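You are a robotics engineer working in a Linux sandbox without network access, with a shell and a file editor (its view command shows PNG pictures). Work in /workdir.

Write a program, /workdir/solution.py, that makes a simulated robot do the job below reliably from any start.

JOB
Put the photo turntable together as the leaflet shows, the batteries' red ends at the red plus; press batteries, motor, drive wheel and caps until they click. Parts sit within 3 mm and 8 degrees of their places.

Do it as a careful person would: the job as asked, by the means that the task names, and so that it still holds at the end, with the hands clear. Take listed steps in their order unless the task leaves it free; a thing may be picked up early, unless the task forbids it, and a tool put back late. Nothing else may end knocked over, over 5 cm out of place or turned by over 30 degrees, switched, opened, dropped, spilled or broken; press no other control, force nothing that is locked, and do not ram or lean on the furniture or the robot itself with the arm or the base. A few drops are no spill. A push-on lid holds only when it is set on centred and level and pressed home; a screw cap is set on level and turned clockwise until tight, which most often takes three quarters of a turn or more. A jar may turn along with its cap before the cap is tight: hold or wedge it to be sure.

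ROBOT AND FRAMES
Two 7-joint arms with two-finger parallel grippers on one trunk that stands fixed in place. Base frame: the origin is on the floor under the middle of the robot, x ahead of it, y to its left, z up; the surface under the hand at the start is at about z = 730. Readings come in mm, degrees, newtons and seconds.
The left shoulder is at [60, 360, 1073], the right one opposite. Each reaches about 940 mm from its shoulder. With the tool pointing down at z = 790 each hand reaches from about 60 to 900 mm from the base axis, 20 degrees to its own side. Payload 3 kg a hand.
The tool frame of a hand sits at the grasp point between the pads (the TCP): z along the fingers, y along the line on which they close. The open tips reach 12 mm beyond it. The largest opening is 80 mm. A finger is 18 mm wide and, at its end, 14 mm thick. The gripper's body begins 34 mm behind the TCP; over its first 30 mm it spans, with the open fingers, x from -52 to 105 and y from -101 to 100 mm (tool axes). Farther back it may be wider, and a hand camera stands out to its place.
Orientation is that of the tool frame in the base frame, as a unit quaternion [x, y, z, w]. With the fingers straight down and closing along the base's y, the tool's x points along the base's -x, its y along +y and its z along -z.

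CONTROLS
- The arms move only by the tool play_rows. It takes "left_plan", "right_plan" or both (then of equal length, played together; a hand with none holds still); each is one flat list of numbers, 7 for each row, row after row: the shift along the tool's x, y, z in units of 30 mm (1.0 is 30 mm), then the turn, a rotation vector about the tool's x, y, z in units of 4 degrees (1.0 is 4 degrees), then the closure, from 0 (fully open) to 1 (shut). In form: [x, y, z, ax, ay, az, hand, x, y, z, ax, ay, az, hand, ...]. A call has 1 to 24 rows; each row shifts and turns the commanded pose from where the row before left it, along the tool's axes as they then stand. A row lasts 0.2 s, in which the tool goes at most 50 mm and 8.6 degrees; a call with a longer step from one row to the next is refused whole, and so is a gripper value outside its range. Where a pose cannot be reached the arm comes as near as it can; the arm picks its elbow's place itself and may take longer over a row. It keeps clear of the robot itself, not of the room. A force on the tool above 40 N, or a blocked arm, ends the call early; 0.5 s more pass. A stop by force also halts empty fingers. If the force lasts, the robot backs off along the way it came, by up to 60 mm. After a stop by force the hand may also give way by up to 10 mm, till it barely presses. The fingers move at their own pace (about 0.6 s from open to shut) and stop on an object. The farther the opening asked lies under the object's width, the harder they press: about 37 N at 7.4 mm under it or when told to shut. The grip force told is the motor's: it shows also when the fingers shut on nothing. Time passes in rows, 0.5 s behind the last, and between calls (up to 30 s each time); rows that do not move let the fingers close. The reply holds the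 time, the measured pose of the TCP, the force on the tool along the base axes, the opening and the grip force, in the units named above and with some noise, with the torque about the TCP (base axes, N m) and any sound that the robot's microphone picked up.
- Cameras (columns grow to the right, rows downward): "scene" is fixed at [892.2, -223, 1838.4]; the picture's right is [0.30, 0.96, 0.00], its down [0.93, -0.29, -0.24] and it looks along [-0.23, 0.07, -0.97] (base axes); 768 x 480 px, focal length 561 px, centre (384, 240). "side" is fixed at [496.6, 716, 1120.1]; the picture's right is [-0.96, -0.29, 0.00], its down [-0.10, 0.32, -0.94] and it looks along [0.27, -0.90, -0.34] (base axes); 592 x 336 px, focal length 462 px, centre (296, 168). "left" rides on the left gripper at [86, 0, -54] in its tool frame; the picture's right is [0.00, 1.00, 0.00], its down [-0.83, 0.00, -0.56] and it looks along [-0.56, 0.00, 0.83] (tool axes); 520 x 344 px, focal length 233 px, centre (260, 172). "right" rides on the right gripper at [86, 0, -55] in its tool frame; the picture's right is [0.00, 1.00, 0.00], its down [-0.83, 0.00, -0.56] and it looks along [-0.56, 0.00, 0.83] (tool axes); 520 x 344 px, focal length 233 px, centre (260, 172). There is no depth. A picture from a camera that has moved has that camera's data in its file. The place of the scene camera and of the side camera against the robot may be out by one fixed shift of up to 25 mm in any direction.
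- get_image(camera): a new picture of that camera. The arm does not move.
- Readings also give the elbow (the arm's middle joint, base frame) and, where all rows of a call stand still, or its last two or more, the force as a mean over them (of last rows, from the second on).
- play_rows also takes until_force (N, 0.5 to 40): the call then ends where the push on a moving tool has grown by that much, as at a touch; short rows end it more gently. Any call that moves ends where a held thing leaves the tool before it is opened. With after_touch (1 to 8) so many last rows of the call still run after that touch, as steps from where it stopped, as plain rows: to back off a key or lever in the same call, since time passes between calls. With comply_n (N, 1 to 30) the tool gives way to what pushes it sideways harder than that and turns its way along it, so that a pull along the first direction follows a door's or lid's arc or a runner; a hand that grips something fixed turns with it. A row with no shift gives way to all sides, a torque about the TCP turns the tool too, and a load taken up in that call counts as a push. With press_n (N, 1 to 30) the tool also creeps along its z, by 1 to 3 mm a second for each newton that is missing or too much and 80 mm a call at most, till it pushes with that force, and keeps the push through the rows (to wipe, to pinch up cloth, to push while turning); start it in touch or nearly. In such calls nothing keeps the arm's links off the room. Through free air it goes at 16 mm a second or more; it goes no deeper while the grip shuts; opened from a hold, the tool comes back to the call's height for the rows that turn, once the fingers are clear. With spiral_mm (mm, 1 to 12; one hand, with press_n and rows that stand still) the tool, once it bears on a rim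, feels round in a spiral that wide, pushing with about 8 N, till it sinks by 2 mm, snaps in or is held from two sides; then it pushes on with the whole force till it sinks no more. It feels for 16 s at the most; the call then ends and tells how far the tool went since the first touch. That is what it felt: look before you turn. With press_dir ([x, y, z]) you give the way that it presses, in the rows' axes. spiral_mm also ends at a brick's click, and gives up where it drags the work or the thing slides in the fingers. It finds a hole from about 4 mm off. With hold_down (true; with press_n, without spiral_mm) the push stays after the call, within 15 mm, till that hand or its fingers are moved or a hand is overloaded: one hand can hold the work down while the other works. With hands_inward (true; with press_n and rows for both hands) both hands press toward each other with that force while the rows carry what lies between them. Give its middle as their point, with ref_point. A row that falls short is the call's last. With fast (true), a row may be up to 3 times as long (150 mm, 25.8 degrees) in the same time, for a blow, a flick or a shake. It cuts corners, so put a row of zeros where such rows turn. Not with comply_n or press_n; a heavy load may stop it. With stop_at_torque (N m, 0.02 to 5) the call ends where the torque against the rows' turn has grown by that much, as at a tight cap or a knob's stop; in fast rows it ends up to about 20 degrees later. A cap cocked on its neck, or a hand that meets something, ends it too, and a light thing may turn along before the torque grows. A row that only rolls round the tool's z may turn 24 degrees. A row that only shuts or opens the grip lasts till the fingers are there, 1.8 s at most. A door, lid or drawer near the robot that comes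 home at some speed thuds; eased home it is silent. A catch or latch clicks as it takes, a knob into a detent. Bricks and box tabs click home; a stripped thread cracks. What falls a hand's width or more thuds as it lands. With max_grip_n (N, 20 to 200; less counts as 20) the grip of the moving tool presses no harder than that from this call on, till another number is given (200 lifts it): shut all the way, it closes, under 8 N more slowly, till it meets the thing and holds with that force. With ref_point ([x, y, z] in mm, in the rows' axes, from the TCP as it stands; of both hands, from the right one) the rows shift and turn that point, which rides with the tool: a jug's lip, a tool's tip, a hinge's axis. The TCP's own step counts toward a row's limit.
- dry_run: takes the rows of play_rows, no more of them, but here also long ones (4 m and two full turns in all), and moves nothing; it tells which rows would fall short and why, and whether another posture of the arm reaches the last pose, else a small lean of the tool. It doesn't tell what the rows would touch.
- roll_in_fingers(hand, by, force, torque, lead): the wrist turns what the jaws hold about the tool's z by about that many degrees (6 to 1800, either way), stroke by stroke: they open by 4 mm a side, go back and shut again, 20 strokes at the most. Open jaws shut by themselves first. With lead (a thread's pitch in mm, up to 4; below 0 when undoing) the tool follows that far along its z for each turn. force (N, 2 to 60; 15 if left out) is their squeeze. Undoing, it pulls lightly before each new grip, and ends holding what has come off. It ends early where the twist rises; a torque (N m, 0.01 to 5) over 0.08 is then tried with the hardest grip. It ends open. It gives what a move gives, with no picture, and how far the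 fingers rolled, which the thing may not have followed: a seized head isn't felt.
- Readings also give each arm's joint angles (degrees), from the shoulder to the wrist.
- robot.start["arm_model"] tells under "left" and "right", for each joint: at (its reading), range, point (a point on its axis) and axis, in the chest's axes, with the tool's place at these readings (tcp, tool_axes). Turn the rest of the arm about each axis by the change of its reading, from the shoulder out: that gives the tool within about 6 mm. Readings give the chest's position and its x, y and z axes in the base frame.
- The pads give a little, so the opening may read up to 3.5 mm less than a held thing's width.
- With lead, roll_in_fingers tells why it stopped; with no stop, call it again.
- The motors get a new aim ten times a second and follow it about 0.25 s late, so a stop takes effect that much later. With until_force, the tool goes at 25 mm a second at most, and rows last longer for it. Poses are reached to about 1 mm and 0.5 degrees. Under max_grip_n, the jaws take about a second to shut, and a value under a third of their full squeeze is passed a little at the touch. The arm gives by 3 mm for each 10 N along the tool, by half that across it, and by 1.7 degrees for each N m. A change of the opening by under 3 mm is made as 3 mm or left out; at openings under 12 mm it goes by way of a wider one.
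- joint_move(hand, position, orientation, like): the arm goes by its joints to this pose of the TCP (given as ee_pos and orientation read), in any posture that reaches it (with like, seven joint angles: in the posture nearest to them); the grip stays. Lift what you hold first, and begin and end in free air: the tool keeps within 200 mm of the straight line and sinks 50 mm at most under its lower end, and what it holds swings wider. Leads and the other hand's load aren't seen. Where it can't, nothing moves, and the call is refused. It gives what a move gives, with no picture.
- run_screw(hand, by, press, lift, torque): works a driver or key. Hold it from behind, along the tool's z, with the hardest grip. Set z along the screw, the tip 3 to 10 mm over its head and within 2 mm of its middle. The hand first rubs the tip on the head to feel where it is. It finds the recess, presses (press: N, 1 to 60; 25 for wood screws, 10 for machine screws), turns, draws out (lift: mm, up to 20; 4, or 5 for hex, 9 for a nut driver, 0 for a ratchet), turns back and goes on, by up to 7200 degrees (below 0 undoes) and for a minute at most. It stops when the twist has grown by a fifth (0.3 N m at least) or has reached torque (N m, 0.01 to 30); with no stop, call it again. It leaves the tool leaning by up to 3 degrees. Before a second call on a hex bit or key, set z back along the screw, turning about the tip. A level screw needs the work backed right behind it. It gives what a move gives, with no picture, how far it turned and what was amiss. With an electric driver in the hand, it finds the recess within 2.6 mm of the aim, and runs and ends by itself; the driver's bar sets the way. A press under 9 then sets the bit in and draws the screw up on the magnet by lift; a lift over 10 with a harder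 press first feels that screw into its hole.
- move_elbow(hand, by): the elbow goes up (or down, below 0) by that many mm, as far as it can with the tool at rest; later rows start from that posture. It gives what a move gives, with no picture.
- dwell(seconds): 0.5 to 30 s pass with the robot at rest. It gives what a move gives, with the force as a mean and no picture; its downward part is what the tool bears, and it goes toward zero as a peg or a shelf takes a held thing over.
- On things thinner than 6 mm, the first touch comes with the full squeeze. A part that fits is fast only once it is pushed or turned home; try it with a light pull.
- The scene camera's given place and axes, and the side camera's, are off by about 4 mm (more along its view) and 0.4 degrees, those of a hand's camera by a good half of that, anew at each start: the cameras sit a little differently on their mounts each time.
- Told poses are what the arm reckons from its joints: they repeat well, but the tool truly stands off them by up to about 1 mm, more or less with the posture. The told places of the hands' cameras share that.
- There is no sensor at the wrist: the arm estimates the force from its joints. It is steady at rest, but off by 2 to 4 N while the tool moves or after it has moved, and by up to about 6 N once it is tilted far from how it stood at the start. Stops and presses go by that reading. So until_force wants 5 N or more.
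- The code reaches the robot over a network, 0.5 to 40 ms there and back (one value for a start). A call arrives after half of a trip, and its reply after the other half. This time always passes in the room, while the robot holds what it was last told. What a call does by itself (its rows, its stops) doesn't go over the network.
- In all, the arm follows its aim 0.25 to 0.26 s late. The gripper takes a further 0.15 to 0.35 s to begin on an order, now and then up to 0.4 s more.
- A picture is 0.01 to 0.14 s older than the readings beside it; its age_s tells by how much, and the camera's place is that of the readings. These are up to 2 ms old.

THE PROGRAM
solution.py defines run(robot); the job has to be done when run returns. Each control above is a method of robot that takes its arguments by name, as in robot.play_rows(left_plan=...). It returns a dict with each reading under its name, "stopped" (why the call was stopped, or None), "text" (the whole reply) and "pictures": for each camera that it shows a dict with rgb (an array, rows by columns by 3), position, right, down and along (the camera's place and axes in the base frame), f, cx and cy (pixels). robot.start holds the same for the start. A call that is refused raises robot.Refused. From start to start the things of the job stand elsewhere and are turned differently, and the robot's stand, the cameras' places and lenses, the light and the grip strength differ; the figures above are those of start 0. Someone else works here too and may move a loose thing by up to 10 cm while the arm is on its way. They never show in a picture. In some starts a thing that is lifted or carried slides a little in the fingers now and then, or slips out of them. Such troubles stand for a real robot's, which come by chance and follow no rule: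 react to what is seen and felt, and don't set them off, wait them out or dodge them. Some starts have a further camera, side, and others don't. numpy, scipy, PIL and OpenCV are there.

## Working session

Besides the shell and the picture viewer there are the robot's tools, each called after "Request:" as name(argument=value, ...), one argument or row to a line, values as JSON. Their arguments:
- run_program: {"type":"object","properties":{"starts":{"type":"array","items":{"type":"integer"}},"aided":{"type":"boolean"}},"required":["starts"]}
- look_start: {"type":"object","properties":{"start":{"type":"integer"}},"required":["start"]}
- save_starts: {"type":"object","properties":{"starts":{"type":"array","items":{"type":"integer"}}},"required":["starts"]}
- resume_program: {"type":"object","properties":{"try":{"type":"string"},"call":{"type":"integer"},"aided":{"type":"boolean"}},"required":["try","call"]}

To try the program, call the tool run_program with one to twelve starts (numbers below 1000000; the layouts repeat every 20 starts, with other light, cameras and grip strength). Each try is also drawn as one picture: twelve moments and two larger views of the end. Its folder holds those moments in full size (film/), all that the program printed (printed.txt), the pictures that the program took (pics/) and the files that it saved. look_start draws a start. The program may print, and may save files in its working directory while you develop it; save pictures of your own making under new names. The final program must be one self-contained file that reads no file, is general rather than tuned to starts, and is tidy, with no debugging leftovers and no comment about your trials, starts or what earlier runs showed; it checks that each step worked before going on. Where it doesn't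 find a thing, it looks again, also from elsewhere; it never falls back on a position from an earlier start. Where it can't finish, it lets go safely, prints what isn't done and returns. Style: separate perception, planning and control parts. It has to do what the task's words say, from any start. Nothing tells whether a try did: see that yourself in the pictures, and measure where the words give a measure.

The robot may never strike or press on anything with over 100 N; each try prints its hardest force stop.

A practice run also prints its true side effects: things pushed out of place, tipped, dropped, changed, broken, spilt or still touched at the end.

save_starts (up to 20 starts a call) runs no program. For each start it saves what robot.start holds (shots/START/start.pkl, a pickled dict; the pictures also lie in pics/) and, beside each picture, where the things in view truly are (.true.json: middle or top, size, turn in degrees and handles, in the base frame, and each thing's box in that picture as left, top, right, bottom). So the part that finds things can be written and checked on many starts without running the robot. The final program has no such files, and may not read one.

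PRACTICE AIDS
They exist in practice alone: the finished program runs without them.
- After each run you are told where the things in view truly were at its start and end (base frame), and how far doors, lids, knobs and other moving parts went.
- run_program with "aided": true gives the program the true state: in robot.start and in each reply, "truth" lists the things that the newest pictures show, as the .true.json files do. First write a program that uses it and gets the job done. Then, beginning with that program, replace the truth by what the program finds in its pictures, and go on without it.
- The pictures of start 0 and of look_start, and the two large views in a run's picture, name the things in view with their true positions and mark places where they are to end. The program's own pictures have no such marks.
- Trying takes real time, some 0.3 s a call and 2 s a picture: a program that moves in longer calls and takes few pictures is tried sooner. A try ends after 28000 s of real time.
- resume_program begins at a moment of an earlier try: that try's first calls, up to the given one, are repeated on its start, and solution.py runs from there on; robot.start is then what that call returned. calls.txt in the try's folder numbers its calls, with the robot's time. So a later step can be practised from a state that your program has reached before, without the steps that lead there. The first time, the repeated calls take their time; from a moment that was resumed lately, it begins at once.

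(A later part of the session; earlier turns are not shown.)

```bash
cd /workdir; cat src/50_job.py
```

```text
# ----------------------------------------------------------------------------
# The job
# ----------------------------------------------------------------------------

PARKING = {"left": (520, 430, 980), "right": (520, -480, 980)}
SURVEY = ((670, -220, 975), (670, -480, 975), (670, 150, 975))
SEARCH_AREAS = [np.array([x, y, TABLE]) for x in (665, 815) for y in range(-650, 260, 225)]
WIDE_SPAN, CLOSE_SPAN = 120, 14
CALIBRATION_VIEWS = ((0, 0, 0), (-90, 0, 0), (0, 18, 25), (90, 0, 0), (180, -25, 0), (180, 0, 0))
PROBES = ((0, 0), (0.7, 0), (-0.7, 0), (0, 0.6), (0, -0.6), (1.4, 0), (-1.4, 0), (0.7, 0.6), (-0.7, -0.6))
ATTEMPTS = 12


def overhead(pose):
    return placed(pose, (*pose[:2, 3], TRAVEL))


class Builder:
    """Carries out the leaflet's steps."""

    def __init__(self, robot):
        self.arms = {side: Arm(robot, side) for side in ("left", "right")}
        self.left, self.right = self.arms.values()
        self.bench = Bench()
        self.steps = leaflet()
        self.lost_at = None  # where the wanted part went missing
        self.base_in_doubt = True

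    def park(self, arm):
        place = placed(FINGERS_DOWN, PARKING[arm.side])
        if gap(arm.aim, place) > 10:
            arm.travel(place)

    def take_turn(self, arm):
        """Clears the work place for one arm, and sees that it can move freely."""
        self.park(self.left if arm is self.right else self.right)
        if arm.wound_up:
            log('unwind', arm.side, arm.joints)  # DEV
            self.park(arm)
            arm.unwind()

    def go_above(self, position, inward=0, short=0.0):
        """Brings the nearer hand, wide open and turned inward, to a place for a view, or a little short of it."""
        arm = self.left if position[1] > 20 else self.right
        self.take_turn(arm)
        arm.travel(arm.reach.within(placed(hand_axes(inward if arm is self.right else -inward), position) @ shift(short)))
        if arm.closure:
            arm.set_opening(FULL_OPENING)
        return arm

    def persist(self, action, *arguments):
        """Tries an action again and again, setting things in order after each failure."""
        troubles = []
        while len(troubles) < ATTEMPTS and sum(isinstance(trouble, NotFound) for trouble in troubles) < 2:
            try:
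                if troubles:
                    self.free_hands()
                return action(*arguments)
            except Trouble as trouble:
                print("Trying again, as", trouble)
                troubles.append(trouble)
                if isinstance(trouble, Lost):
                    self.lost_at = trouble.place
        raise troubles[-1]

    # Getting ready

    def first_look(self):
        """Sets both cameras' colours, finds the base, and corrects the right camera's height by it."""
        for position in SURVEY[::-2]:
            arm = self.go_above(position)
            arm.camera.white = table_colour(arm.picture())
        for position in (SURVEY[0], (600, -120, 1000), (600, -350, 1000)):
            view = self.go_above(position).look()
            excess = self.bench.find_base(view)
            if excess is not None:
                view.camera.mount = inverse(view.tool) @ above(view.pose, -excess)
                return
        raise Trouble("the base was not found")

    def relocate_base(self):
        """Looks at the base from above, and from higher up if it is not where it was."""
        for height in (TRAVEL + 40, TRAVEL + 150):
            x, y = self.bench.base[:2, 3]
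            view = self.go_above((min(x - 50, 760), min(y, 0), height)).look()
            if self.bench.follow_base(view, span=12) or self.bench.find_base(view) is not None:
                return
        raise Trouble("the base was not found")

    def draw_base_near(self):
        """Hooks the base by its rim and draws it into the right arm's reach."""
        arm, bench = self.right, self.bench
        for _ in range(4):
            self.relocate_base()
            front, distance = plan_draw(arm.reach, bench.base, self.steps[len(bench.built):])
            if distance <= 10 or any(step.kind in BROAD for step in bench.built):
                self.base_in_doubt = False
                return
            hook = front @ shift(-70, 0, 17 + TIP) @ FINGERS_DOWN
            arm.set_opening(0)
            arm.travel(above(hook, 25))
            if bench.follow_base(arm.look()) and gap(front, bench.base) < 4 and arm.move(hook, until_force=10):
                arm.move(hook @ shift(distance + 9), stride=6, until_force=15)
                arm.move(arm.aim @ shift(-4))
                bench.base = shift(*-distance * front[:3, 0]) @ bench.base
        raise Trouble("the base could not be drawn near")

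    def calibrate(self, arm, tools, spreads):
        """Finds how an arm's camera sits from views of the base; returns the base's pose and the views."""
        self.take_turn(arm)
        views = []
        for tool in tools:
            arm.travel(arm.reach.within(tool))
            views.append(arm.look())
        mount = arm.camera.mount
        base = calibrate(arm.camera, BASE, self.bench.base, views, spreads)
        log('calibrated', arm.side, base[:3, 3], arm.camera.mount[:3, 3], [edge_match(BASE.shape, base, view) for view in views])  # DEV
        if min(edge_match(BASE.shape, base, view) for view in views) < CONVINCING - 0.05:
            arm.camera.mount = mount
            raise Trouble("the base was not seen well")
        return base, views

    def prepare(self):
        """Gets the base within reach, calibrates both cameras on it and reads its plus marks."""
        bench = self.bench
        self.draw_base_near()
        tools = [placed(hand_axes(heading, lean), (*bench.base[:2, 3], TRAVEL + height))
                 for heading, lean, height in CALIBRATION_VIEWS]
        bench.base, views = self.calibrate(self.right, tools, (10, 10, 0.01, LEVEL, LEVEL, 5))
        self.steps = leaflet(bench.plus_sides(views))
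        tools = [placed(hand_axes(heading), bench.base[:3, 3] + (-50, 100, 100)) for heading in (-45, -100)]
        self.calibrate(self.left, tools, (0.5, 0.5, 0.01, LEVEL, LEVEL, 0.2))

    def survey(self):
        views = [self.go_above(position).look() for position in SURVEY[::-1]]
        for view in views:
            self.bench.scan(view)
        self.bench.rims = tray_rims(views)
        self.bench.bare = np.vstack([bare_places(view) for view in views])
        log('survey', [(p.kind.name, round(p.likeness, 2)) for p in self.bench.loose])  # DEV

    # Finding and taking a part

    def look_around(self, kind, place, span):
        """Searches round a place, from two sides, for a part that is not yet known."""
        position = (min(place[0], WORK_AREA[1] - 70), place[1], TRAVEL + 0.6 * span)
        views = [self.go_above(position, inward, 0.33 * span).look() for inward in (0, 90)]
        if self.bench.on_base(shift(*place)) and not self.bench.follow_base(views[0], span=12):
            self.base_in_doubt = True
        strays = self.bench.strays(kind, views, place, span)
        [mark('hunt' if span > 30 else 'close', view, kind, strays[0].pose if strays else shift(*place)) for view in views]  # DEV
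        return strays

    def search_from(self, kind, start):
        """The best sighting of a part that is not yet known, or None; each glimpse is checked from close by."""
        found = []
        for place in [start, *sorted(SEARCH_AREAS, key=lambda area: np.linalg.norm(area - start))]:
            if found and np.linalg.norm((place - start)[:2]) > 200:
                break
            for glimpse in self.look_around(kind, place, WIDE_SPAN)[:2]:
                found += [part for part in self.look_around(kind, glimpse.middle, CLOSE_SPAN)[:1]
                          if part.likeness > CONVINCING]
                if found and found[-1].unmistakable:
                    return found[-1]
        return max(found, key=lambda part: part.likeness, default=None)

    def find(self, kind):
        """A loose part of this kind; one that has gone missing comes first."""
        part = None
        if self.lost_at is not None or self.bench.best(kind) is None:
            part = self.search_from(kind, self.bench.base[:3, 3] if self.lost_at is None else self.lost_at)
            self.bench.loose += [part] if part else []
            self.lost_at = None
        if not part and self.bench.best(kind) is None:
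            raise NotFound("the " + kind.name + " was not found")
        return part or self.bench.best(kind)

    def observe(self, arm, part, views, span):
        """Looks at a loose part again and brings its pose up to date."""
        views.append(arm.look())
        blockers = self.bench.obstacles(but=part)
        span = min(span, 3) if part.askew else span
        pose = refine(part, track(part.kind, part.pose, views[-1], span, span, blockers), views, blockers)
        score = presence(part.kind.shape, pose, views[-1], blockers)
        log('observe', part.kind.name, pose[:3, 3], rotation_vector(pose), score)  # DEV
        mark('observe', views[-1], part.kind, pose)  # DEV
        if score < CONVINCING:
            self.bench.refute(part)
            raise Lost("the " + part.kind.name + " is not where it was", part.pose)
        part.pose = pose

    def plan(self, arm, part, place, grasps):
        carry = plan_carry(arm.reach, part, place, self.bench.in_the_way(part), grasps)
        if carry is None:
            raise Trouble("the fingers cannot get at the " + part.kind.name)
        return carry

    def take(self, arm, part, place, grasps):
        """Picks a part up in such a way that it can be left at this place."""
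        kind, bench, views = part.kind, self.bench, []
        self.take_turn(arm)
        arm.travel(overhead(self.plan(arm, part, place, grasps).take.tool))
        self.observe(arm, part, views, 10)
        carry = self.plan(arm, part, place, grasps)
        grip, hold, opening = carry.grasp.grip, carry.grasp.hold, carry.take.opening
        part.pose = carry.take.tool @ hold
        log('take', grasps.__name__, heading_and_tilt(carry.take.tool), grip.width, opening, carry.take.room, carry.cost)  # DEV
        arm.set_opening(opening)
        arm.travel(above(carry.take.tool, 22))
        self.observe(arm, part, views, 0)
        tool = part.pose @ inverse(hold)
        arm.home_in(above(tool, 14), 2)
        if not arm.move(tool, stride=8, until_force=10) and arm.pose[2, 3] > tool[2, 3] + 1.5:
            bench.bumps.append((bump_shape(opening), arm.pose))
            bench.forget(part)
            raise Lost("the fingers met something beside the " + kind.name, part.pose)
        log('   at grasp', arm.pose[:3, 3] - tool[:3, 3])  # DEV
        hold = inverse(arm.pose) @ part.pose
        arm.set_opening(0)
        log('closed', arm.opening, arm.reply[arm.side + '_grip_force'])  # DEV
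        bench.forget(part)
        if not arm.holds(grip):
            arm.set_opening(opening)
            bench.bumps.append((bump_shape(opening), arm.pose))
            raise Lost("the fingers did not close on the " + kind.name, part.pose)
        arm.load = Load(part, grip, shift(y=-apply(hold, grip.point)[1]) @ hold)
        self.right.clicked = False
        bench.bumps = []
        arm.move(above(arm.aim, 15), stride=8, rest=0)

    def check_hold(self, arm, view):
        """Measures how the load sits in the fingers; False if it has slid."""
        load = arm.load
        load.hold, firm = refine_held(load.part.kind, load.hold, view, self.bench.turntable())
        mark('hold', view, load.part.kind, view.tool @ load.hold)  # DEV
        return firm

    def set_down(self, arm, places):
        """Leaves the load at the first of these places that the hand can get at."""
        load, part, in_the_way = arm.load, arm.load.part, self.bench.in_the_way(arm.load.part)
        approaches = (plan_leave(arm.reach, part, place, load.grip, load.hold, in_the_way) for place in places)
        approach = next(filter(None, approaches), None)
        if approach is None:
            raise Trouble("there is no free place for the " + part.kind.name)
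        floor = part.kind.bottom(approach.tool @ load.hold)
        arm.travel(above(approach.tool, 18))
        self.check_hold(arm, arm.look())
        tool = above(approach.tool, floor - part.kind.bottom(approach.tool @ load.hold))
        arm.move(above(tool, 12), rest=0)
        arm.move(above(tool, -2.5), stride=3, until_force=6)
        pose = arm.pose @ load.hold
        log('set down', pose[:3, 3], part.kind.tilt(pose), arm.force)  # DEV
        arm.let_go()
        if part.askew or part.kind.tilt(pose) > 12:
            raise Lost("the " + part.kind.name + " may have settled anyhow", pose)
        part.pose = pose if part.kind in BROAD else part.kind.levelled(pose)
        self.bench.loose.append(part)

    def bring_near(self, part):
        """Moves a part to a bare place where the right hand can take it properly."""
        bench = self.bench
        arms = sorted(self.arms.values(), key=lambda arm: -arm.reach.slack(placed(FINGERS_DOWN, part.pose[:3, 3])))
        bench.bare = bare_places(self.go_above((620, 30 if arms[0] is self.left else -200, 980)).look())
        spots = list(islice(free_spots(part, part.pose, self.right.reach, bench), 12))
        for grasps, arm, spot in product((moving_grasps, pinches), arms, spots):
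            part.askew |= grasps is pinches
            if plan_carry(arm.reach, part, spot, bench.in_the_way(part), grasps):
                log('spot', arm.side, spot[:3, 3], rotation_vector(spot))  # DEV
                self.take(arm, part, spot, grasps)
                self.set_down(arm, [spot, *spots])
                return
        log('no way', len(spots))  # DEV
        bench.bumps = []
        bench.refute(part)
        raise Lost("the fingers cannot get at the " + part.kind.name, part.pose)

    def free_hands(self):
        """Lifts the hands clear, and sets down what one of them still holds."""
        for arm in self.arms.values():
            if arm.aim[2, 3] < TRAVEL - 25:
                arm.rise(25)
                arm.follow_reading(1.0)
            if arm.load:
                part = arm.load.part
                spots = free_spots(part, arm.aim, self.right.reach, self.bench)
                self.set_down(arm, chain([part.pose], spots) if part.kind in BROAD else chain(spots, [part.pose]))

    # Building a part in

    def aim_at(self, step):
        """Hovers over the seat and measures part and base; returns the part's seat as it is turned now."""
        arm, bench, load = self.right, self.bench, self.right.load
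        approach = plan_seating(arm.reach, load.part, above(bench.base @ step.seat, step.release), load.grip, load.hold,
                                bench.turntable())
        if approach is None:
            raise Trouble("the seat of the " + step.kind.name + " is out of reach")
        seat = inverse(bench.base) @ above(approach.tool, -step.release) @ load.hold
        log('leave', heading_and_tilt(approach.tool), approach.cost)  # DEV
        arm.travel(above(approach.tool, step.entry - step.release + 8))
        view = arm.look()
        if not self.check_hold(arm, view):
            raise Trouble("the " + step.kind.name + " has slid in the fingers")
        if not bench.follow_base(view, [(step.kind.shape, view.tool @ load.hold)]):
            self.base_in_doubt = True
            raise Trouble("the base is not where it was")
        return seat

    def feel_in(self, step, seated):
        """Lowers the part into its guide; where it bears on the rim, lifts it and tries a little aside."""
        arm = self.right
        for index, (along, across) in enumerate(PROBES):
            target = seated @ shift(along, across)
            arm.home_in(above(target, step.entry + 1.5), 1 if index else 3)
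            arm.move(above(target, max(step.entry - 4, step.release - 0.5)), stride=2)
            log('probe', along, across, arm.pose[:3, 3] - target[:3, 3], 'entry', step.entry, arm.force)  # DEV
            if arm.pose[2, 3] - target[2, 3] < max(step.entry - 2.2, step.release + 0.8):
                return target
            arm.move(above(target, step.entry + 2), rest=0)
        raise Trouble("the " + step.kind.name + " did not go in")

    def press_with_tips(self, step):
        """Presses on a part in its seat with the shut fingers until it clicks."""
        arm, seat = self.right, self.bench.base @ step.seat
        tool = placed(hand_axes(heading_and_tilt(arm.aim)[0]), seat[:3, 3] + (step.kind.top + TIP) * UP)
        arm.move(overhead(tool))
        arm.set_opening(0)
        arm.travel(above(tool, 10))
        arm.move(above(tool, -1), stride=3, until_force=6)
        arm.press_until_click()
        log('tips', arm.pose[:3, 3] - tool[:3, 3])  # DEV
        arm.rise(35)
        arm.follow_reading(1.0)
        arm.set_opening(FULL_OPENING / 2)
        if not arm.clicked:
            raise Lost("the " + step.kind.name + " did not click", seat)

    def check_seat(self, step):
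        arm, bench, kind = self.right, self.bench, step.kind
        view = arm.look()
        seat = bench.base @ step.seat
        pose = fit(kind.shape, seat, [view], (2, 2, 0.05, 0.2, 0.2, 3 if kind.period else LEVEL), blockers=bench.turntable())
        score = presence(kind.shape, pose, view, bench.turntable())
        error = inverse(seat) @ pose
        log('placed', pose[:3, 3] - seat[:3, 3], rotation_vector(error), score)  # DEV
        mark('placed', view, kind, pose)  # DEV
        if score < WORTH_A_LOOK or np.linalg.norm(error[:3, 3]) > 3:
            raise Lost("the " + kind.name + " is not in its place", seat)

    def insert(self, step):
        """Puts the load into its seat and lets go; returns the step with the seat turned as the part is."""
        arm, bench = self.right, self.bench
        step = replace(step, seat=self.aim_at(step))
        target = self.feel_in(step, bench.base @ step.seat @ inverse(arm.load.hold))
        pressed_in_hand = step.clicks and not step.release
        arm.move(above(target, -1 if pressed_in_hand else step.release), stride=3, until_force=8, rest=0)
        log('down', arm.pose[:3, 3] - target[:3, 3], arm.force, arm.clicked)  # DEV
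        if pressed_in_hand:
            arm.press_until_click()
            log('pressed', arm.pose[:3, 3] - target[:3, 3])  # DEV
        if arm.pose[2, 3] > target[2, 3] + step.release + 2.5 and not arm.clicked:
            raise Trouble("the " + step.kind.name + " is stuck above its seat")
        arm.let_go()
        return step

    def build_in(self, step):
        arm, bench = self.right, self.bench
        if self.base_in_doubt:
            self.draw_base_near()
        part = self.find(step.kind)
        if bench.in_guide(step, part.pose):
            bench.forget(part)
            if step.kind is CARRIER:
                step = replace(step, seat=turn(z=bearing((inverse(bench.base) @ part.pose)[:3, 0])) @ step.seat)
            arm.travel(overhead(placed(FINGERS_DOWN, part.pose[:3, 3])))
        else:
            seat = above(bench.base @ step.seat, step.release)
            if plan_carry(arm.reach, part, seat, bench.in_the_way(part), building_grasps) is None:
                self.bring_near(part)
            self.take(arm, part, seat, building_grasps)
            step = self.insert(step)
        if step.clicks and not arm.clicked:
            self.press_with_tips(step)
        self.check_seat(step)
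        bench.add(step)
        arm.clicked = False

    def build(self):
        for stage in (self.first_look, self.prepare, self.survey):
            self.persist(stage)
        for step in self.steps:
            checkpoint(self)  # DEV
            self.persist(self.build_in, step)

    def withdraw(self):
        self.free_hands()
        for arm in self.arms.values():
            self.park(arm)


def run(robot):
    builder = Builder(robot)
    try:
        builder.build()
        print("The turntable is put together.")
    except Trouble as trouble:
        left_over = [step.kind.name for step in builder.steps[len(builder.bench.built):]]
        print("Giving up, as " + str(trouble) + ". Not built in: " + ", ".join(left_over) + ".")
    try:
        builder.persist(builder.withdraw)
    except Trouble as trouble:
        print("The hands could not be withdrawn, as", trouble)
```

```bash
cd /workdir; cat src/00_head.py src/10_kit.py
```

```text
"""Assembles the photo turntable in the leaflet's order.

The right hand builds; the left hand brings over what lies beyond its reach.
Lengths are in mm, angles in degrees, and poses are 4x4 matrices in the base frame.
"""
import copy
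import math
from collections import Counter
from dataclasses import dataclass, replace
from functools import cached_property
from itertools import chain, islice, product

import cv2
import numpy as np
from scipy.spatial.distance import cdist
from scipy.spatial.transform import Rotation


class Trouble(Exception):
    """A step did not work out."""


class NotFound(Trouble):
    """A part is nowhere to be seen."""


class Lost(Trouble):
    """A part has gone missing near a place."""

    def __init__(self, message, pose):
        super().__init__(message)
        self.place = pose[:3, 3]


# ----------------------------------------------------------------------------
# Geometry
# ----------------------------------------------------------------------------

UP = np.array([0.0, 0.0, 1.0])


def shift(x=0.0, y=0.0, z=0.0):
    pose = np.eye(4)
    pose[:3, 3] = x, y, z
    return pose


def turn(x=0.0, y=0.0, z=0.0):
    """The rotation with this rotation vector."""
    pose = np.eye(4)
    pose[:3, :3] = cv2.Rodrigues(np.radians([x, y, z]))[0]
    return pose


def inverse(pose):
    result = np.eye(4)
    result[:3, :3] = pose[:3, :3].T
    result[:3, 3] = -pose[:3, :3].T @ pose[:3, 3]
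    return result


def apply(pose, points):
    return np.asarray(points, float) @ pose[:3, :3].T + pose[:3, 3]


def placed(pose, position):
    """The same orientation at another position."""
    result = pose.copy()
    result[:3, 3] = position
    return result


def above(pose, height):
    return shift(z=height) @ pose


def turned(pose, rotation):
    """The pose turned about its own origin by a rotation given in base axes."""
    return placed(rotation @ pose, pose[:3, 3])


def rotation_vector(pose):
    return Rotation.from_matrix(pose[:3, :3]).as_rotvec(degrees=True)


def swing(source, target):
    """The shortest rotation that takes one unit vector to another."""
    axis = np.cross(source, target)
    sine = np.linalg.norm(axis)
    if sine < 1e-9:
        return np.eye(4) if source @ target > 0 else turn(x=180)
    return turn(*axis / sine * math.degrees(math.atan2(sine, source @ target)))


def angle_between(first, second):
    return math.degrees(math.atan2(np.linalg.norm(np.cross(first, second)), first @ second))


def steepness(vector):
    """How far a direction is from level."""
    return abs(90.0 - angle_between(vector, UP))


def bearing(vector):
    return math.degrees(math.atan2(vector[1], vector[0]))


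def wrap(angle):
    return (angle + 180.0) % 360.0 - 180.0


def gap(first, second):
    """The level distance between two poses."""
    return float(np.linalg.norm(first[:2, 3] - second[:2, 3]))


def nearest_on(path, pose):
    """The pose on a path of poses that is nearest to the given one."""
    def between(start, end, share):
        step = inverse(start) @ end
        return start @ shift(*share * step[:3, 3]) @ turn(*share * rotation_vector(step))

    def distance(other):
        step = inverse(other) @ pose
        return np.linalg.norm(step[:3, 3]) + 0.1 * np.linalg.norm(rotation_vector(step))

    return min((between(start, end, share) for start, end in zip(path, path[1:]) for share in np.linspace(0, 1, 21)),
               key=distance)


FINGERS_DOWN = turn(y=180)


def hand_axes(heading, lean=0.0):
    """The tool pointing down, its camera facing `heading`, the tips swung that way by `lean`."""
    return turn(z=heading) @ turn(y=-lean) @ FINGERS_DOWN


def heading_and_tilt(tool):
    """Splits a tool's orientation into its heading and the rotation vector of its tilt."""
    tilt = swing(-UP, tool[:3, 2])
    return bearing(-(inverse(tilt) @ tool)[:3, 0]), rotation_vector(tilt)


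# ----------------------------------------------------------------------------
# The kit: shapes of the parts and their places on the turntable's base
# ----------------------------------------------------------------------------

TABLE = 730.0
TRAY_FLOOR = TABLE + 5
WORK_AREA = (555.0, 925.0)  # in x, from the table's front edge to the foot of the leaflet
EDGE_SPACING = 2.5
SKIN = 0.15


def spread(low, high, spacing=EDGE_SPACING):
    count = max(1, round((high - low) / spacing))
    return low + (high - low) * (np.arange(count) + 0.5) / count


def ticks(low, high):
    return np.linspace(low, high, 1 + math.ceil((high - low) / EDGE_SPACING))


def slab_span(start, way, low, high):
    """The part of each ray that lies between two planes."""
    way = np.where(np.abs(way) < 1e-9, 1e-9, way)
    first, second = (low + SKIN - start) / way, (high - SKIN - start) / way
    return np.minimum(first, second), np.maximum(first, second)


def round_span(start, way, radius):
    """The part of each ray that lies within a radius of the z axis."""
    square = np.maximum((way[:, :2] ** 2).sum(1), 1e-9)
    middle = -(start[:, :2] * way[:, :2]).sum(1) / square
    half = np.sqrt(np.maximum(middle ** 2 - ((start[:, :2] ** 2).sum(1) - radius ** 2) / square, 0.0))
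    return middle - half, middle + half


class Tube:
    """A cylinder, perhaps bored, about the z axis of its frame.

    `edges` names those that show in a picture: t(op), b(ottom) and s(ides).
    """

    def __init__(self, radius, z, bore=0.0, frame=None, colour=None, edges="tbs"):
        self.radius, self.z, self.bore, self.colour, self.edges = radius, z, bore, colour, edges
        self.bounds = np.array([(-radius, radius), (-radius, radius), z], float)
        self.frame = np.eye(4) if frame is None else frame

    def creases(self):
        for name, height in zip("bt", self.z):
            for radius in (self.radius, self.bore):
                if name in self.edges and radius > 0:
                    angles = spread(0, 2 * np.pi, min(0.7, max(0.07, EDGE_SPACING / radius)))
                    cos, sin = np.cos(angles), np.sin(angles)
                    yield np.c_[radius * cos, radius * sin, 0 * cos + height], np.c_[-sin, cos, 0 * cos]

    def outlines(self, eye):
        distance = math.hypot(eye[0], eye[1])
        if "s" in self.edges and distance > self.radius:
            heights = spread(*self.z)
            for sign in (-1, 1):
                angle = math.atan2(eye[1], eye[0]) + sign * math.acos(self.radius / distance)
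                foot = self.radius * np.array([math.cos(angle), math.sin(angle), 0.0])
                yield foot + np.outer(heights, UP), np.tile(UP, (len(heights), 1))

    def core(self):
        angles = np.linspace(0, 2 * np.pi, 8, endpoint=False)
        radius = (self.radius + self.bore) / 2
        return np.array([[radius * math.cos(a), radius * math.sin(a), np.interp(t, (0, 1), self.z)]
                         for a in angles for t in (0.35, 0.8)])

    def hull(self):
        return np.array([[self.radius * math.cos(angle), self.radius * math.sin(angle), height]
                         for angle in np.radians(range(0, 360, 10)) for height in ticks(*self.z)])

    def hides(self, start, way):
        near, far = slab_span(start[:, 2], way[:, 2], *self.z)
        enter, leave = round_span(start, way, self.radius - SKIN)
        near, far = np.maximum(np.maximum(near, enter), 0.0), np.minimum(np.minimum(far, leave), 1.0)
        if not self.bore:
            return near < far
        enter, leave = round_span(start, way, self.bore + SKIN)
        return (near < far) & ~((enter <= near) & (far <= leave))

    def excess(self, points):
        """How far the points lie beyond its bounds, radially and along z."""
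        radial = np.hypot(points[:, 0], points[:, 1])
        radial = np.maximum(radial - self.radius, self.bore - radial if self.bore else -np.inf)
        return np.c_[radial, np.maximum(self.z[0] - points[:, 2], points[:, 2] - self.z[1])]


class Block:
    """A box along the axes of its frame; `edges` as for a tube."""

    def __init__(self, x, y, z, frame=None, colour=None, edges="tbs"):
        self.bounds, self.colour, self.edges = np.sort([x, y, z], axis=1).astype(float), colour, edges
        self.frame = np.eye(4) if frame is None else frame

    def creases(self):
        for along in range(3):
            steps = spread(*self.bounds[along], 1.4 * EDGE_SPACING)
            first, second = [axis for axis in range(3) if axis != along]
            for i, j in ((0, 0), (0, 1), (1, 0), (1, 1)):
                if ("s" if along == 2 else "bt"[j]) in self.edges and np.ptp(self.bounds[along]) > 2.5:
                    points = np.zeros((len(steps), 3))
                    points[:, along], points[:, first] = steps, self.bounds[first, i]
                    points[:, second] = self.bounds[second, j]
                    yield points, np.tile(np.eye(3)[along], (len(steps), 1))

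    def outlines(self, eye):
        return ()

    def core(self):
        shares = np.array([[a, b, c] for a in (0.3, 0.7) for b in (0.3, 0.7) for c in (0.3, 0.7)])
        return self.bounds[:, 0] + shares * np.ptp(self.bounds, axis=1)

    def hull(self):
        return np.array(list(product(*(ticks(*span) for span in self.bounds))))

    def hides(self, start, way):
        near, far = slab_span(start, way, self.bounds[:, 0], self.bounds[:, 1])
        return np.maximum(near.max(1), 0.0) < np.minimum(far.min(1), 1.0)

    def excess(self, points):
        return np.maximum(self.bounds[:, 0] - points, points - self.bounds[:, 1])


class Shape:
    """A rigid thing made of tubes and blocks."""

    def __init__(self, *solids):
        self.solids = [(solid, inverse(solid.frame)) for solid in solids]
        self.creases = [(apply(solid.frame, points), tangents @ solid.frame[:3, :3].T)
                        for solid in solids for points, tangents in solid.creases()]

    @cached_property
    def spheres(self):
        """The middles and radii of spheres round the solids."""
        return (np.array([apply(solid.frame, solid.bounds.mean(1)) for solid, _ in self.solids]),
                np.array([np.linalg.norm(np.ptp(solid.bounds, axis=1)) / 2 for solid, _ in self.solids]))

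    def edges(self, eye):
        """Points on the edges that an eye at this place sees, and the edges' directions."""
        found = self.creases + [(apply(solid.frame, points), tangents @ solid.frame[:3, :3].T)
                                for solid, back in self.solids
                                for points, tangents in solid.outlines(apply(back, eye))]
        points, tangents = (np.vstack(column) for column in zip(*found))
        seen = ~self.hides(eye, points)
        return points[seen], tangents[seen]

    def colours(self, eye):
        """For each coloured solid, its colour and points that show it to this eye."""
        for solid, _ in self.solids:
            if solid.colour:
                points = apply(solid.frame, solid.core())
                yield solid.colour, points[~self.hides(eye, points, but=solid.colour)]

    def hides(self, eye, points, but=""):
        hidden = np.zeros(len(points), bool)
        for solid, back in self.solids:
            if solid.colour != but:
                start = apply(back, points)
                hidden |= solid.hides(start, apply(back, eye) - start)
        return hidden

    def mounted(self, pose, plain=False):
        """Its solids as parts of a larger shape; plain ones only hide what is behind them."""
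        solids = [copy.copy(solid) for solid, _ in self.solids]
        for solid in solids:
            solid.frame = pose @ solid.frame
            if plain:
                solid.edges, solid.colour = "", None
        return solids

    def distance(self, points):
        """The least distance of any of the points from the shape; below 0 if one is inside."""
        least = np.inf
        middles, radii = self.spheres
        bounds = cdist(middles, points).min(1) - radii
        for index in np.argsort(bounds):
            if bounds[index] > least:
                break
            solid, back = self.solids[index]
            excess = solid.excess(apply(back, points))
            least = min(least, (np.linalg.norm(np.maximum(excess, 0), axis=1) + np.minimum(excess.max(1), 0)).min())
        return least


def finger_shape(opening):
    """The two fingers in the tool frame, a little oversize."""
    inner = opening / 2
    return Shape(*[Block((-10.5, 10.5), (side * inner, side * (inner + thickness)), z, edges="")
                   for side in (-1, 1) for thickness, z in ((16, (-9, 13.5)), (28, (-45, -9)))])


def bump_shape(opening):
    """Whatever stops the finger tips from going lower, in the tool frame."""
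    return Shape(*[Block((-9, 9), (side * opening / 2, side * (opening / 2 + 14)), (10, 35), edges="")
                   for side in (-1, 1)])


def rim_shape(length, width):
    """The rim of a tray, about its middle on the table."""
    walls = zip((length / 2, width / 2) * 2, (width / 2, length / 2) * 2, (0, 90, 180, 270))
    return Shape(*[Block((far - 6, far), (-wide, wide), (0, 11), frame=turn(z=angle), edges="")
                   for far, wide, angle in walls])


ALONG_X = turn(y=90)
BATTERY_BAYS = (32, -32)
FORKS = (30, 330, 90, 270, 150, 210)
BASE_RIM = (Tube(94, (0, 23.8), bore=90.2, colour="dark", edges="tb"), Tube(90.2, (0, 12), edges="t"))


def base_shape():
    """The base: origin under the spindle, x away from the panel."""
    solids = [*BASE_RIM, Tube(5, (12, 55), edges="bs"), Tube(3.8, (55, 58), edges="t"),
              Tube(15.5, (12, 17.8), bore=12.35, frame=shift(y=-36), edges="tb"),
              Block((-134.8, -92.5), (-41.6, 41.6), (0, 11.8))]
    for side in (-1, 1):
        solids += [Tube(4.4, (12, 14.9), frame=shift(13 * side, 38), edges="tb"),
                   Tube(1.95, (14.9, 21.5), frame=shift(13 * side, 38), edges="s"),
                   Tube(2.8, (11.8, 20.5), frame=shift(-112, 21 * side), edges="s"),
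                   Block((-5, 5), (-1.2, 1.2), (11, 12.2), frame=shift(32 * side, -7.9), edges="t"),
                   Block((-1.2, 1.2), (-5, 5), (11, 12.2), frame=shift(32 * side, -7.9), edges="t")]
        for end in (-1, 1):
            clip = shift(32 * side, 17 * end)
            solids += [Block((-7.7, 7.7), (-2.9, 2.9), (12, 15.5), frame=clip, edges="tb"),
                       Block((7.7, 10.5), (-2.9, 2.9), (12, 23.3), frame=clip),
                       Block((-7.7, -10.5), (-2.9, 2.9), (12, 23.3), frame=clip),
                       Block((-4, 4), (26 * end, 28 * end), (12, 25.6), frame=shift(32 * side))]
    for angle in FORKS:
        for radius in (63, 79):
            fork = turn(z=angle) @ shift(radius)
            solids += [Block((-2, 2), (-7, 7), (12, 26.4), frame=fork, edges="bs"),
                       Block((-2, 2), (4, 7), (26.4, 34.9), frame=fork, edges="t"),
                       Block((-2, 2), (-4, -7), (26.4, 34.9), frame=fork, edges="t")]
    return Shape(*solids)


@dataclass(eq=False)
class Grip:
    """A way to take a part, in the part's frame."""
    point: tuple                 # between the finger tips
    width: float
    spin: float = 0.0            # the fingers close along y, turned by this about z
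    margins: tuple = (6, 3.5)    # between the part and each open finger, best first


@dataclass(eq=False)
class Kind:
    """A kind of part. Its frame has z up when it is assembled."""
    name: str
    shape: Shape
    colour: str
    radius: float          # of its footprint
    grips: tuple = ()      # the first one is for building it in
    period: float = 0.0    # the turn about z that leaves it the same; 0 if round
    lying: bool = False    # a cylinder about x, which may roll
    rest: float = 0.0      # height of its origin over the surface it lies on
    stand: float = 0.0     # how much higher the tray's rails hold it
    outline: Shape = None  # a round stand-in that is quicker to search for
    tilts: tuple = (0, 22, 45, 68, 90)  # at which it may lie after a fall

    @cached_property
    def hull(self):
        return np.vstack([apply(solid.frame, solid.hull()) for solid, _ in self.shape.solids])

    @cached_property
    def middle(self):
        return (self.hull.min(0) + self.hull.max(0)) / 2

    @property
    def top(self):
        return self.hull[:, 2].max()

    def bottom(self, pose):
        return (self.hull @ pose[2, :3]).min() + pose[2, 3]

    def tilt(self, pose):
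        return steepness(pose[:3, 0]) if self.lying else angle_between(pose[:3, 2], UP)

    def levelled(self, pose):
        return placed(turn(z=bearing(pose[:3, 0])), pose[:3, 3])


BASE = Kind("base", base_shape(), "dark", 94, period=360, outline=Shape(*BASE_RIM))
BATTERY = Kind("battery", Shape(Tube(7, (-24.8, 9.8), frame=ALONG_X, colour="blue"),
                                Tube(7, (9.8, 23.3), frame=ALONG_X, colour="red", edges="ts")),
               "blue", 26, (Grip((0, 0, -3.5), 14), Grip((0, 0, -3.5), 49.5, 90)), period=360, lying=True, rest=7.2)
MOTOR = Kind("motor", Shape(Tube(11.9, (0, 17.7), colour="steel"), Tube(1.9, (17.7, 25), edges="sb")),
             "steel", 12, (Grip((2.5, 0, 7.5), 24),), tilts=(0, 22, 45, 68, 90, 112, 145))
BOARD = Kind("circuit board", Shape(Block((-10, 10), (-18, 18), (0, 1.8), colour="green"),
                                    Block((-7.8, 7.8), (-6.8, 6.8), (1.8, 13.6), colour="green", edges="ts"),
                                    Tube(2.5, (1.3, 1.8), frame=shift(y=13), edges="t"),
                                    Tube(2.5, (1.3, 1.8), frame=shift(y=-13), edges="t")),
             "green", 21, (Grip((0, 0, 8), 14), Grip((0, 0, 7), 16, 90)), period=180)
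DRIVE_WHEEL = Kind("drive wheel", Shape(Tube(13.2, (0, 8), bore=2.0, colour="yellow")),
                   "yellow", 13.2, (Grip((0, 0, 2), 26.4),))
ROLLER = Kind("roller", Shape(Tube(10.8, (-4.8, 4.8), frame=ALONG_X, colour="orange"),
                              Tube(2.5, (-13, 13), frame=ALONG_X)),
              "orange", 14, (Grip((0, 0, -6), 22),), period=180, lying=True, rest=10.9, stand=0.5)
BUSH = Kind("brass bush", Shape(Tube(11, (0, 21.8), bore=5.3, colour="brass")),
            "brass", 11, (Grip((0, 0, 14), 22), Grip((0, 0, 5), 22)))
BEARING = Kind("thrust bearing", Shape(Tube(16, (0, 6), bore=5.3, colour="steel")),
               "steel", 16, (Grip((0, 0, 1.2), 32),), stand=6)
RED_CAP = Kind("red cap", Shape(Tube(8.9, (0, 12), colour="red")), "red", 9, (Grip((0, 0, 4), 18),))
GREY_CAP = Kind("grey cap", Shape(Tube(11.9, (0, 12.4), colour="pale")), "pale", 12, (Grip((0, 0, 4), 24),))
CARRIER_DISCS = (Tube(82, (8, 15.8), bore=50.2, colour="teal"), Tube(29, (8, 19.5), edges="bs", colour="teal"),
                 Tube(28.1, (19.5, 20.9), bore=5.2, edges="t", colour="teal"))
CARRIER = Kind("carrier wheel",
               Shape(*CARRIER_DISCS, *[Block((28, 51), (-7.1, 7.1), (8, 15.7), frame=turn(z=angle), colour="teal")
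                                       for angle in (0, 120, 240)]),
               "teal", 82, (Grip((3, 0, 10), 58, margins=(3.5,)),), period=120, outline=Shape(*CARRIER_DISCS),
               tilts=(0, 7, 14, 21))
RING = Kind("platter ring", Shape(Tube(88, (0, 14), bore=30, colour="pale")),
            "pale", 88, (Grip((0, 58.3, 6), 59),), stand=7, tilts=(0, 7, 14, 21))
CENTRE_CAP = Kind("centre cap", Shape(Tube(29, (0, 8.9), colour="pale")),
                  "pale", 29, (Grip((0, 0, 4), 58), Grip((0, 0, 1.5), 58)), tilts=(0, 14, 28, 42))
PARTS = (BATTERY, MOTOR, BOARD, DRIVE_WHEEL, ROLLER, BUSH, BEARING, RED_CAP, GREY_CAP, CARRIER, RING, CENTRE_CAP)
BROAD = (CARRIER, RING)


@dataclass(eq=False)
class Step:
    """One part and its seat in the base's frame."""
    kind: Kind
    seat: np.ndarray
    entry: float          # how far above its seat the part meets what guides it
    release: float = 0.0  # how far above its seat the fingers let it go
    clicks: bool = False


def leaflet(plus_sides=(-1, -1)):
    """The steps in the leaflet's order; `plus_sides` tell on which side of y each battery's plus lies."""
    return [*[Step(BATTERY, shift(x, 0, 23.2) @ turn(z=90 * side), 10, clicks=True)
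              for x, side in zip(BATTERY_BAYS, plus_sides)],
            Step(MOTOR, shift(0, -36, 12), 6, clicks=True),
            Step(BOARD, shift(0, 38, 15) @ turn(z=90), 7.5, release=1),
            Step(DRIVE_WHEEL, shift(0, -36, 30.6), 7.4, clicks=True),
            *[Step(ROLLER, turn(z=angle) @ shift(71, 0, 29), 13, release=0.5) for angle in FORKS],
            Step(BUSH, shift(z=12), 46, release=3),
            Step(BEARING, shift(z=34), 24, release=0.5),
            Step(RED_CAP, shift(-112, -21, 12.5), 9, clicks=True),
            Step(GREY_CAP, shift(-112, 21, 12.5), 9, clicks=True),
            Step(CARRIER, shift(z=32), 18, release=0.5),
            Step(RING, shift(z=48), 5, release=0.5),
            Step(CENTRE_CAP, shift(z=55), 7, release=4.5, clicks=True)]
```

```bash
cd /workdir; sed -n 1,330p src/20_perception.py
```

```text
# ----------------------------------------------------------------------------
# Perception
# ----------------------------------------------------------------------------

# Hue range, saturation range and brightness range (as a share of the table's) of each colour.
COLOURS = {
    "red": ((-9, 13), (0.36, 1.0), (0.1, 9)), "orange": ((8, 36), (0.55, 1.0), (0.08, 9)),
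    "brass": ((12, 62), (0.3, 1.0), (0.08, 9)), "yellow": ((36, 68), (0.35, 1.0), (0.2, 9)),
    "green": ((85, 162), (0.2, 1.0), (0.08, 9)), "teal": ((162, 200), (0.3, 1.0), (0.08, 9)),
    "blue": ((205, 250), (0.35, 1.0), (0.1, 9)), "pink": ((-55, -3), (0.17, 0.58), (0.15, 9)),
    "pale": ((0, 359.9), (0.0, 0.17), (0.4, 9)), "steel": ((0, 359.9), (0.0, 0.26), (0.2, 9)),
    "dark": ((0, 359.9), (0.0, 0.3), (0.0, 0.8)),
}
EDGE_NOISE = 0.6    # pixels
LEVEL = 0.01        # a spread that holds an angle fixed
WORTH_A_LOOK = 0.3  # likeness from afar
CONVINCING = 0.45   # likeness from close by


def camera_pose(picture):
    pose = shift(*picture["position"])
    axes = np.column_stack([picture["right"], picture["down"], picture["along"]])
    pose[:3, :3] = Rotation.from_matrix(axes).as_matrix()
    return pose


def table_colour(picture):
    """The colour of the bare table in a picture of the whole work place."""
    pixels = picture["rgb"][:picture["rgb"].shape[0] * 2 // 3].reshape(-1, 3).astype(float)
    high, low = pixels.max(1), pixels.min(1)
    plain = (high - low < 0.26 * high) & (pixels[:, 1] >= pixels[:, 2]) & (high > np.median(high)) & (high < 250)
    return np.median(pixels[plain] if plain.any() else pixels, axis=0)


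@dataclass
class Camera:
    """A hand's camera: its pose in the tool frame, and the colour in which it shows the bare table."""
    mount: np.ndarray
    white: np.ndarray


class View:
    """A picture, with the camera's place and the things known to block its sight."""

    def __init__(self, picture, camera, tool, opening):
        self.camera, self.tool = camera, tool
        self.raw = picture, opening  # DEV
        self.focal, self.centre = picture["f"], np.array([picture["cx"], picture["cy"]])
        self.size = np.array(picture["rgb"].shape[1::-1])
        self.blockers = [(finger_shape(opening), tool)]
        self.rgb = cv2.GaussianBlur(picture["rgb"].astype(np.float32), (0, 0), 0.5)
        self.tones = 255.0 * (self.rgb / 255.0) ** 0.7
        balanced = np.minimum(self.rgb / camera.white, 255.0 / camera.white.max())
        self.hsv = cv2.cvtColor(balanced.astype(np.float32), cv2.COLOR_RGB2HSV)
        self.masks = {}
        self.grain, self.directions = self.edge_directions()

    @property
    def pose(self):
        return self.tool @ self.camera.mount

    @property
    def eye(self):
        return self.pose[:3, 3]

    def edge_directions(self):
        """The picture's grain, and per pixel the doubled angle of its edge as a vector of length up to 1."""
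        across, down = (cv2.Sobel(self.tones, cv2.CV_32F, *axis, scale=0.125) for axis in ((1, 0), (0, 1)))
        xx, yy, xy = (cv2.GaussianBlur(m.sum(2), (0, 0), 0.8) for m in (across ** 2, down ** 2, across * down))
        grain = math.sqrt(np.percentile(xx + yy, 35))
        return grain, np.dstack([xx - yy, 2 * xy]) / (xx + yy + (2.5 + 1.5 * grain) ** 2)[..., None]

    def mask(self, colour):
        if colour not in self.masks:
            (first, last), saturation, value = COLOURS[colour]
            self.masks[colour] = (((self.hsv[..., 0] - first) % 360 <= last - first)
                                  & (self.hsv[..., 1] >= saturation[0]) & (self.hsv[..., 1] <= saturation[1])
                                  & (self.hsv[..., 2] >= value[0]) & (self.hsv[..., 2] <= value[1]))
        return self.masks[colour]

    def near(self, colour):
        return cv2.dilate(self.mask(colour).astype(np.uint8), np.ones((3, 3))) > 0

    def project(self, points):
        local = apply(inverse(self.pose), points)
        return self.centre + self.focal * local[..., :2] / np.maximum(local[..., 2:], 1.0)

    def inside(self, pixels, margin=3):
        return ((pixels >= margin) & (pixels < self.size - margin)).all(-1)

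    def sample(self, image, pixels):
        columns, rows = np.moveaxis(np.clip(pixels, 0, self.size - 1).astype(int), -1, 0)
        return image[rows, columns]

    def sample_shifted(self, image, points, shifts):
        """One row for each shift of what an image has at the points; zero beyond its border."""
        back = inverse(self.pose)
        local, moved = apply(back, points).astype(np.float32), (shifts @ back[:3, :3].T).astype(np.float32)
        scale = np.float32(self.focal) / np.maximum(local[:, 2] + moved[:, 2:], 1)
        columns, rows = ((local[:, axis] + moved[:, axis, None]) * scale + np.float32(self.centre[axis] - 0.5)
                         for axis in (0, 1))
        return cv2.remap(image, columns, rows, cv2.INTER_NEAREST)

    def sees(self, points, blockers=()):
        seen = self.inside(self.project(points))
        for shape, pose in (*self.blockers, *blockers):
            back = inverse(pose)
            seen &= ~shape.hides(apply(back, self.eye), apply(back, points))
        return seen

    def edges(self, shape, pose, blockers=()):
        """The shape's edge points and directions that show in this picture, in the shape's frame."""
        points, tangents = shape.edges(apply(inverse(pose), self.eye))
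        rays = apply(pose, points) - self.eye
        across = np.linalg.norm(np.cross(rays, tangents @ pose[:3, :3].T), axis=1) > 0.25 * np.linalg.norm(rays, axis=1)
        seen = across & self.sees(apply(pose, points), blockers)
        return points[seen], tangents[seen]

    def normals(self, points, tangents):
        step = self.project(points + 0.1 * tangents) - self.project(points)
        return np.c_[step[:, 1], -step[:, 0]] / (np.linalg.norm(step, axis=1, keepdims=True) + 1e-9)

    def nearest_edges(self, pixels, normals, reach):
        """For each pixel, how far along its normal the picture's edge lies, and how far to trust that."""
        offsets = np.arange(-reach - 1.0, reach + 1.01, 0.5)
        profile = 0.0
        for aside in (-1, 0, 1):
            spots = pixels + aside * normals[:, ::-1] * (-1, 1) - 0.5
            grid = (spots[:, None] + offsets[:, None] * normals[:, None]).astype(np.float32)
            profile = profile + cv2.remap(self.tones, grid, None, cv2.INTER_LINEAR,
                                          borderMode=cv2.BORDER_REPLICATE) / 3
        slope = np.linalg.norm(profile[:, 2:] - profile[:, :-2], axis=2)
        before, here, after, offsets = slope[:, :-2], slope[:, 1:-1], slope[:, 2:], offsets[2:-2]
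        merit = ((here >= before) & (here > after)) * np.sqrt(here) * np.exp(-(offsets / reach) ** 2)
        best = np.arange(len(pixels)), merit.argmax(1)
        bend = np.minimum(before[best] - 2 * here[best] + after[best], -1e-6)
        found = (merit[best] > 0) & (here[best] > 2.0 + self.grain)
        offset = offsets[best[1]] + 0.25 * (before[best] - after[best]) / bend
        return np.where(found, offset, 0.0), found * np.minimum(here[best] / 25.0, 1.0)

    def measure(self, points, tangents, reach):
        """Edge misfits in pixels, their weights, and their rates of change as the points move."""
        pixels, normals = self.project(points), self.normals(points, tangents)
        offsets, weights = self.nearest_edges(pixels, normals, reach)
        depth = apply(inverse(self.pose), points)[:, 2:]
        rates = np.c_[self.focal * normals, -((pixels - self.centre) * normals).sum(1)] / depth
        return -offsets, weights, rates @ self.pose[:3, :3].T


def robust_step(rates, misfits, weights, spreads, offsets, scale):
    """The change of the unknowns that best removes the misfits, keeping each near its prior."""
    prior = 1.0 / np.asarray(spreads, float) ** 2
    step = np.zeros(len(prior))
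    for _ in range(6):
        trust = weights / (1.0 + ((misfits + rates @ step) / scale) ** 2) / EDGE_NOISE ** 2
        step = -np.linalg.solve((rates.T * trust) @ rates + np.diag(prior),
                                rates.T @ (trust * misfits) + prior * offsets)
    return step


def motion_rates(points, rates, frame):
    """How misfits change as the points shift along and turn about the axes of a frame."""
    return np.c_[rates @ frame[:3, :3], np.radians(np.cross(points - frame[:3, 3], rates)) @ frame[:3, :3]]


def fit(shape, pose, views, spreads, axes=None, blockers=(), reaches=(5, 3, 2, 1.5)):
    """Moves a shape onto its edges in the views.

    `spreads` tell how far it may be off along and about the `axes` (by default the base frame's).
    """
    axes = np.eye(4) if axes is None else axes
    moved = np.zeros(6)
    for index, reach in enumerate(reaches):
        if index % 2 == 0:
            edges = [(view, *view.edges(shape, pose, blockers)) for view in views]
        frame, rows = placed(axes, pose[:3, 3]), []
        for view, points, tangents in edges:
            if len(points):
                points = apply(pose, points)
                misfits, weights, rates = view.measure(points, tangents @ pose[:3, :3].T, reach)
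                rows.append((motion_rates(points, rates, frame), misfits, weights))
        if not rows:
            break
        step = robust_step(*map(np.concatenate, zip(*rows)), spreads, moved, 0.3 * reach)
        moved += step
        pose = frame @ shift(*step[:3]) @ turn(*step[3:]) @ inverse(frame) @ pose
    return pose


def edge_match(shape, pose, view, blockers=()):
    """From 0 to 1, how much of the shape's edges the picture shows at this pose."""
    points, tangents = view.edges(shape, pose, blockers)
    if len(points) < 8:
        return 0.0
    points, tangents = apply(pose, points), tangents @ pose[:3, :3].T
    misfits, weights, _ = view.measure(points, tangents, 2.5)
    aligned = (view.sample(view.directions, view.project(points)) * doubled(view.normals(points, tangents))).sum(1)
    return float(np.mean((weights > 0) * np.exp(-(misfits / 1.2) ** 2) * np.clip(2 * aligned, 0, 1)))


def colour_match(shape, pose, view, blockers=()):
    """From 0 to 1, how much of the shape's surface has its colour in the picture."""
    shares = []
    for colour, probes in shape.colours(apply(inverse(pose), view.eye)):
        probes = apply(pose, probes)
        shares += list(view.sample(view.mask(colour), view.project(probes[view.sees(probes, blockers)])))
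    return float(np.mean(shares)) if shares else 1.0


def likeness(shape, pose, view, blockers=()):
    return edge_match(shape, pose, view, blockers) * min(1.0, 1.6 * colour_match(shape, pose, view, blockers))


def presence(shape, pose, view, blockers=()):
    """As `likeness`, but for close views, in which the hand's shadow takes much of the colour away."""
    return edge_match(shape, pose, view, blockers) * min(1.0, 5 * colour_match(shape, pose, view, blockers))


def doubled(normals):
    return np.c_[normals[:, 0] ** 2 - normals[:, 1] ** 2, 2 * normals[:, 0] * normals[:, 1]]


def sweep(shape, pose, view, shifts, blockers=()):
    """A rough likeness of the shape for each of these shifts of its pose."""
    eye = apply(inverse(pose), view.eye)
    points, tangents = view.edges(shape, pose, blockers)
    if len(points) < 8:
        return np.zeros(len(shifts))
    keep = np.linspace(0, len(points) - 1, min(len(points), 120)).astype(int)
    points, tangents = apply(pose, points[keep]), tangents[keep] @ pose[:3, :3].T
    expected = doubled(view.normals(points, tangents)).astype(np.float32).ravel() / len(points)
    scores = view.sample_shifted(view.directions, points, shifts).reshape(len(shifts), -1) @ expected
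    shares = [view.sample_shifted(view.mask(colour).view(np.uint8), apply(pose, probes), shifts)
              for colour, probes in shape.colours(eye) if len(probes)]
    return scores * np.minimum(1.0, 0.1 + 1.6 * np.hstack(shares).mean(1)) if shares else scores


def level_grid(half, step):
    steps = np.arange(-half, half + 1e-6, step)
    return np.stack(np.meshgrid(steps, steps, 0.0, indexing="ij"), axis=-1).reshape(-1, 3)


def pixel_size(view, pose):
    return (apply(inverse(view.pose), pose[:3, 3])[2]) / view.focal


def track(kind, pose, view, span, spin=0.0, blockers=()):
    """The pose within `span` mm and `spin` degrees of the given one at which a thing shows best."""
    step = max(1.5 * pixel_size(view, pose), span / 14.0)
    shifts = level_grid(span, step) if span else np.zeros((1, 3))
    turn_step = min(15.0, math.degrees(2 * step / kind.radius))
    count = round(spin / turn_step) if kind.period else 0
    best = (-1.0, pose)
    for angle in np.arange(-count, count + 1) * turn_step:
        trial = turned(pose, turn(z=angle))
        scores = sweep(kind.shape, trial, view, shifts, blockers)
        if scores.max() > best[0]:
            best = (scores.max(), shift(*shifts[scores.argmax()]) @ trial)
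    return best[1]


def lock_on(kind, pose, view):
    """Where a thing seems to be to a camera whose place is known only roughly."""
    trials = [fit(kind.shape, track(kind, above(pose, height), view, 16), [view], (5, 5, 5, LEVEL, LEVEL, 2))
              for height in (-8, -4, 0, 4, 8)]
    return max(trials, key=lambda trial: edge_match(kind.shape, trial, view))


def calibrate(camera, kind, pose, views, spreads):
    """Finds how the camera sits on the hand from views of one thing; returns that thing's pose."""
    spreads = np.r_[spreads, 3, 3, 5, [0.3] * 3, [0.04] * 3 * len(views)]
    moved = np.concatenate([np.zeros(12)] + [(lock_on(kind, pose, view) - pose)[:3, 3] for view in views])
    for reach in (4, 4, 3, 3, 2, 1.5, 1.5):
        rows = []
        for index, view in enumerate(views):
            own = slice(12 + 3 * index, 15 + 3 * index)
            seen = shift(*moved[own]) @ pose
            points, tangents = view.edges(kind.shape, seen)
            if len(points):
                points = apply(seen, points)
                misfits, weights, rates = view.measure(points, tangents @ pose[:3, :3].T, reach)
                block = np.zeros((len(points), len(spreads)))
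                block[:, :6] = motion_rates(points, rates, shift(*pose[:3, 3]))
                block[:, 6:12], block[:, own] = -motion_rates(points, rates, view.pose), rates
                rows.append((block, misfits, weights))
        if not rows:
            break
        step = robust_step(*map(np.concatenate, zip(*rows)), spreads, moved, 0.3 * reach)
        moved += step
        pose = shift(*step[:3]) @ turned(pose, turn(*step[3:6]))
        camera.mount = camera.mount @ shift(*step[6:9]) @ turn(*step[9:12])
    return pose


@dataclass(eq=False)
class Sighting:
    kind: Kind
    pose: np.ndarray
    likeness: float
    askew: bool = False  # it does not rest level on the table or a tray

    @property
    def middle(self):
        return apply(self.pose, self.kind.middle)

    @property
    def unmistakable(self):
        """Grey parts are easily confused with the base and with shadows."""
        return self.likeness > (0.65 if self.kind.colour in ("pale", "steel") else 0.5)


def strongest_peaks(kind, views, centres, attitudes, places, per_place=1):
    """The poses, among these places and attitudes, at which a kind of thing shows best in all the views."""
    shape, peaks = kind.outline or kind.shape, []
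    tiles = np.floor(centres / (60.0, 60.0, 500 / kind.radius)).astype(int) @ (10 ** 6, 10 ** 3, 1)
    for tile in np.unique(tiles):
        spots = centres[tiles == tile]
        middle = spots.mean(0)
        spots = spots[np.argsort(np.abs(spots[:, 2] - middle[2]), kind="stable")]
        rays = [np.unique(np.floor(view.project(spots) / 1.5) @ (1, 1000), return_index=True, return_inverse=True)[1:]
                for view in views]
        for attitude in attitudes:
            scores = [np.maximum(0.0, sweep(shape, shift(*middle) @ attitude, view, spots[distinct] - middle))[same]
                      for view, (distinct, same) in zip(views, rays)]
            scores = np.prod(scores, axis=0) ** (1 / len(views)) * (spots[:, 2] + kind.bottom(attitude) > TABLE - 2)
            peaks += [(scores[index], spots[index], attitude) for index in np.argsort(-scores)[:12]
                      if scores[index] > 0.15]
    groups = []
    for _, spot, attitude in sorted(peaks, key=lambda peak: -peak[0]):
        group = next((group for group in groups if np.linalg.norm((spot - group[0][0])[:2]) < 0.8 * kind.radius), None)
```

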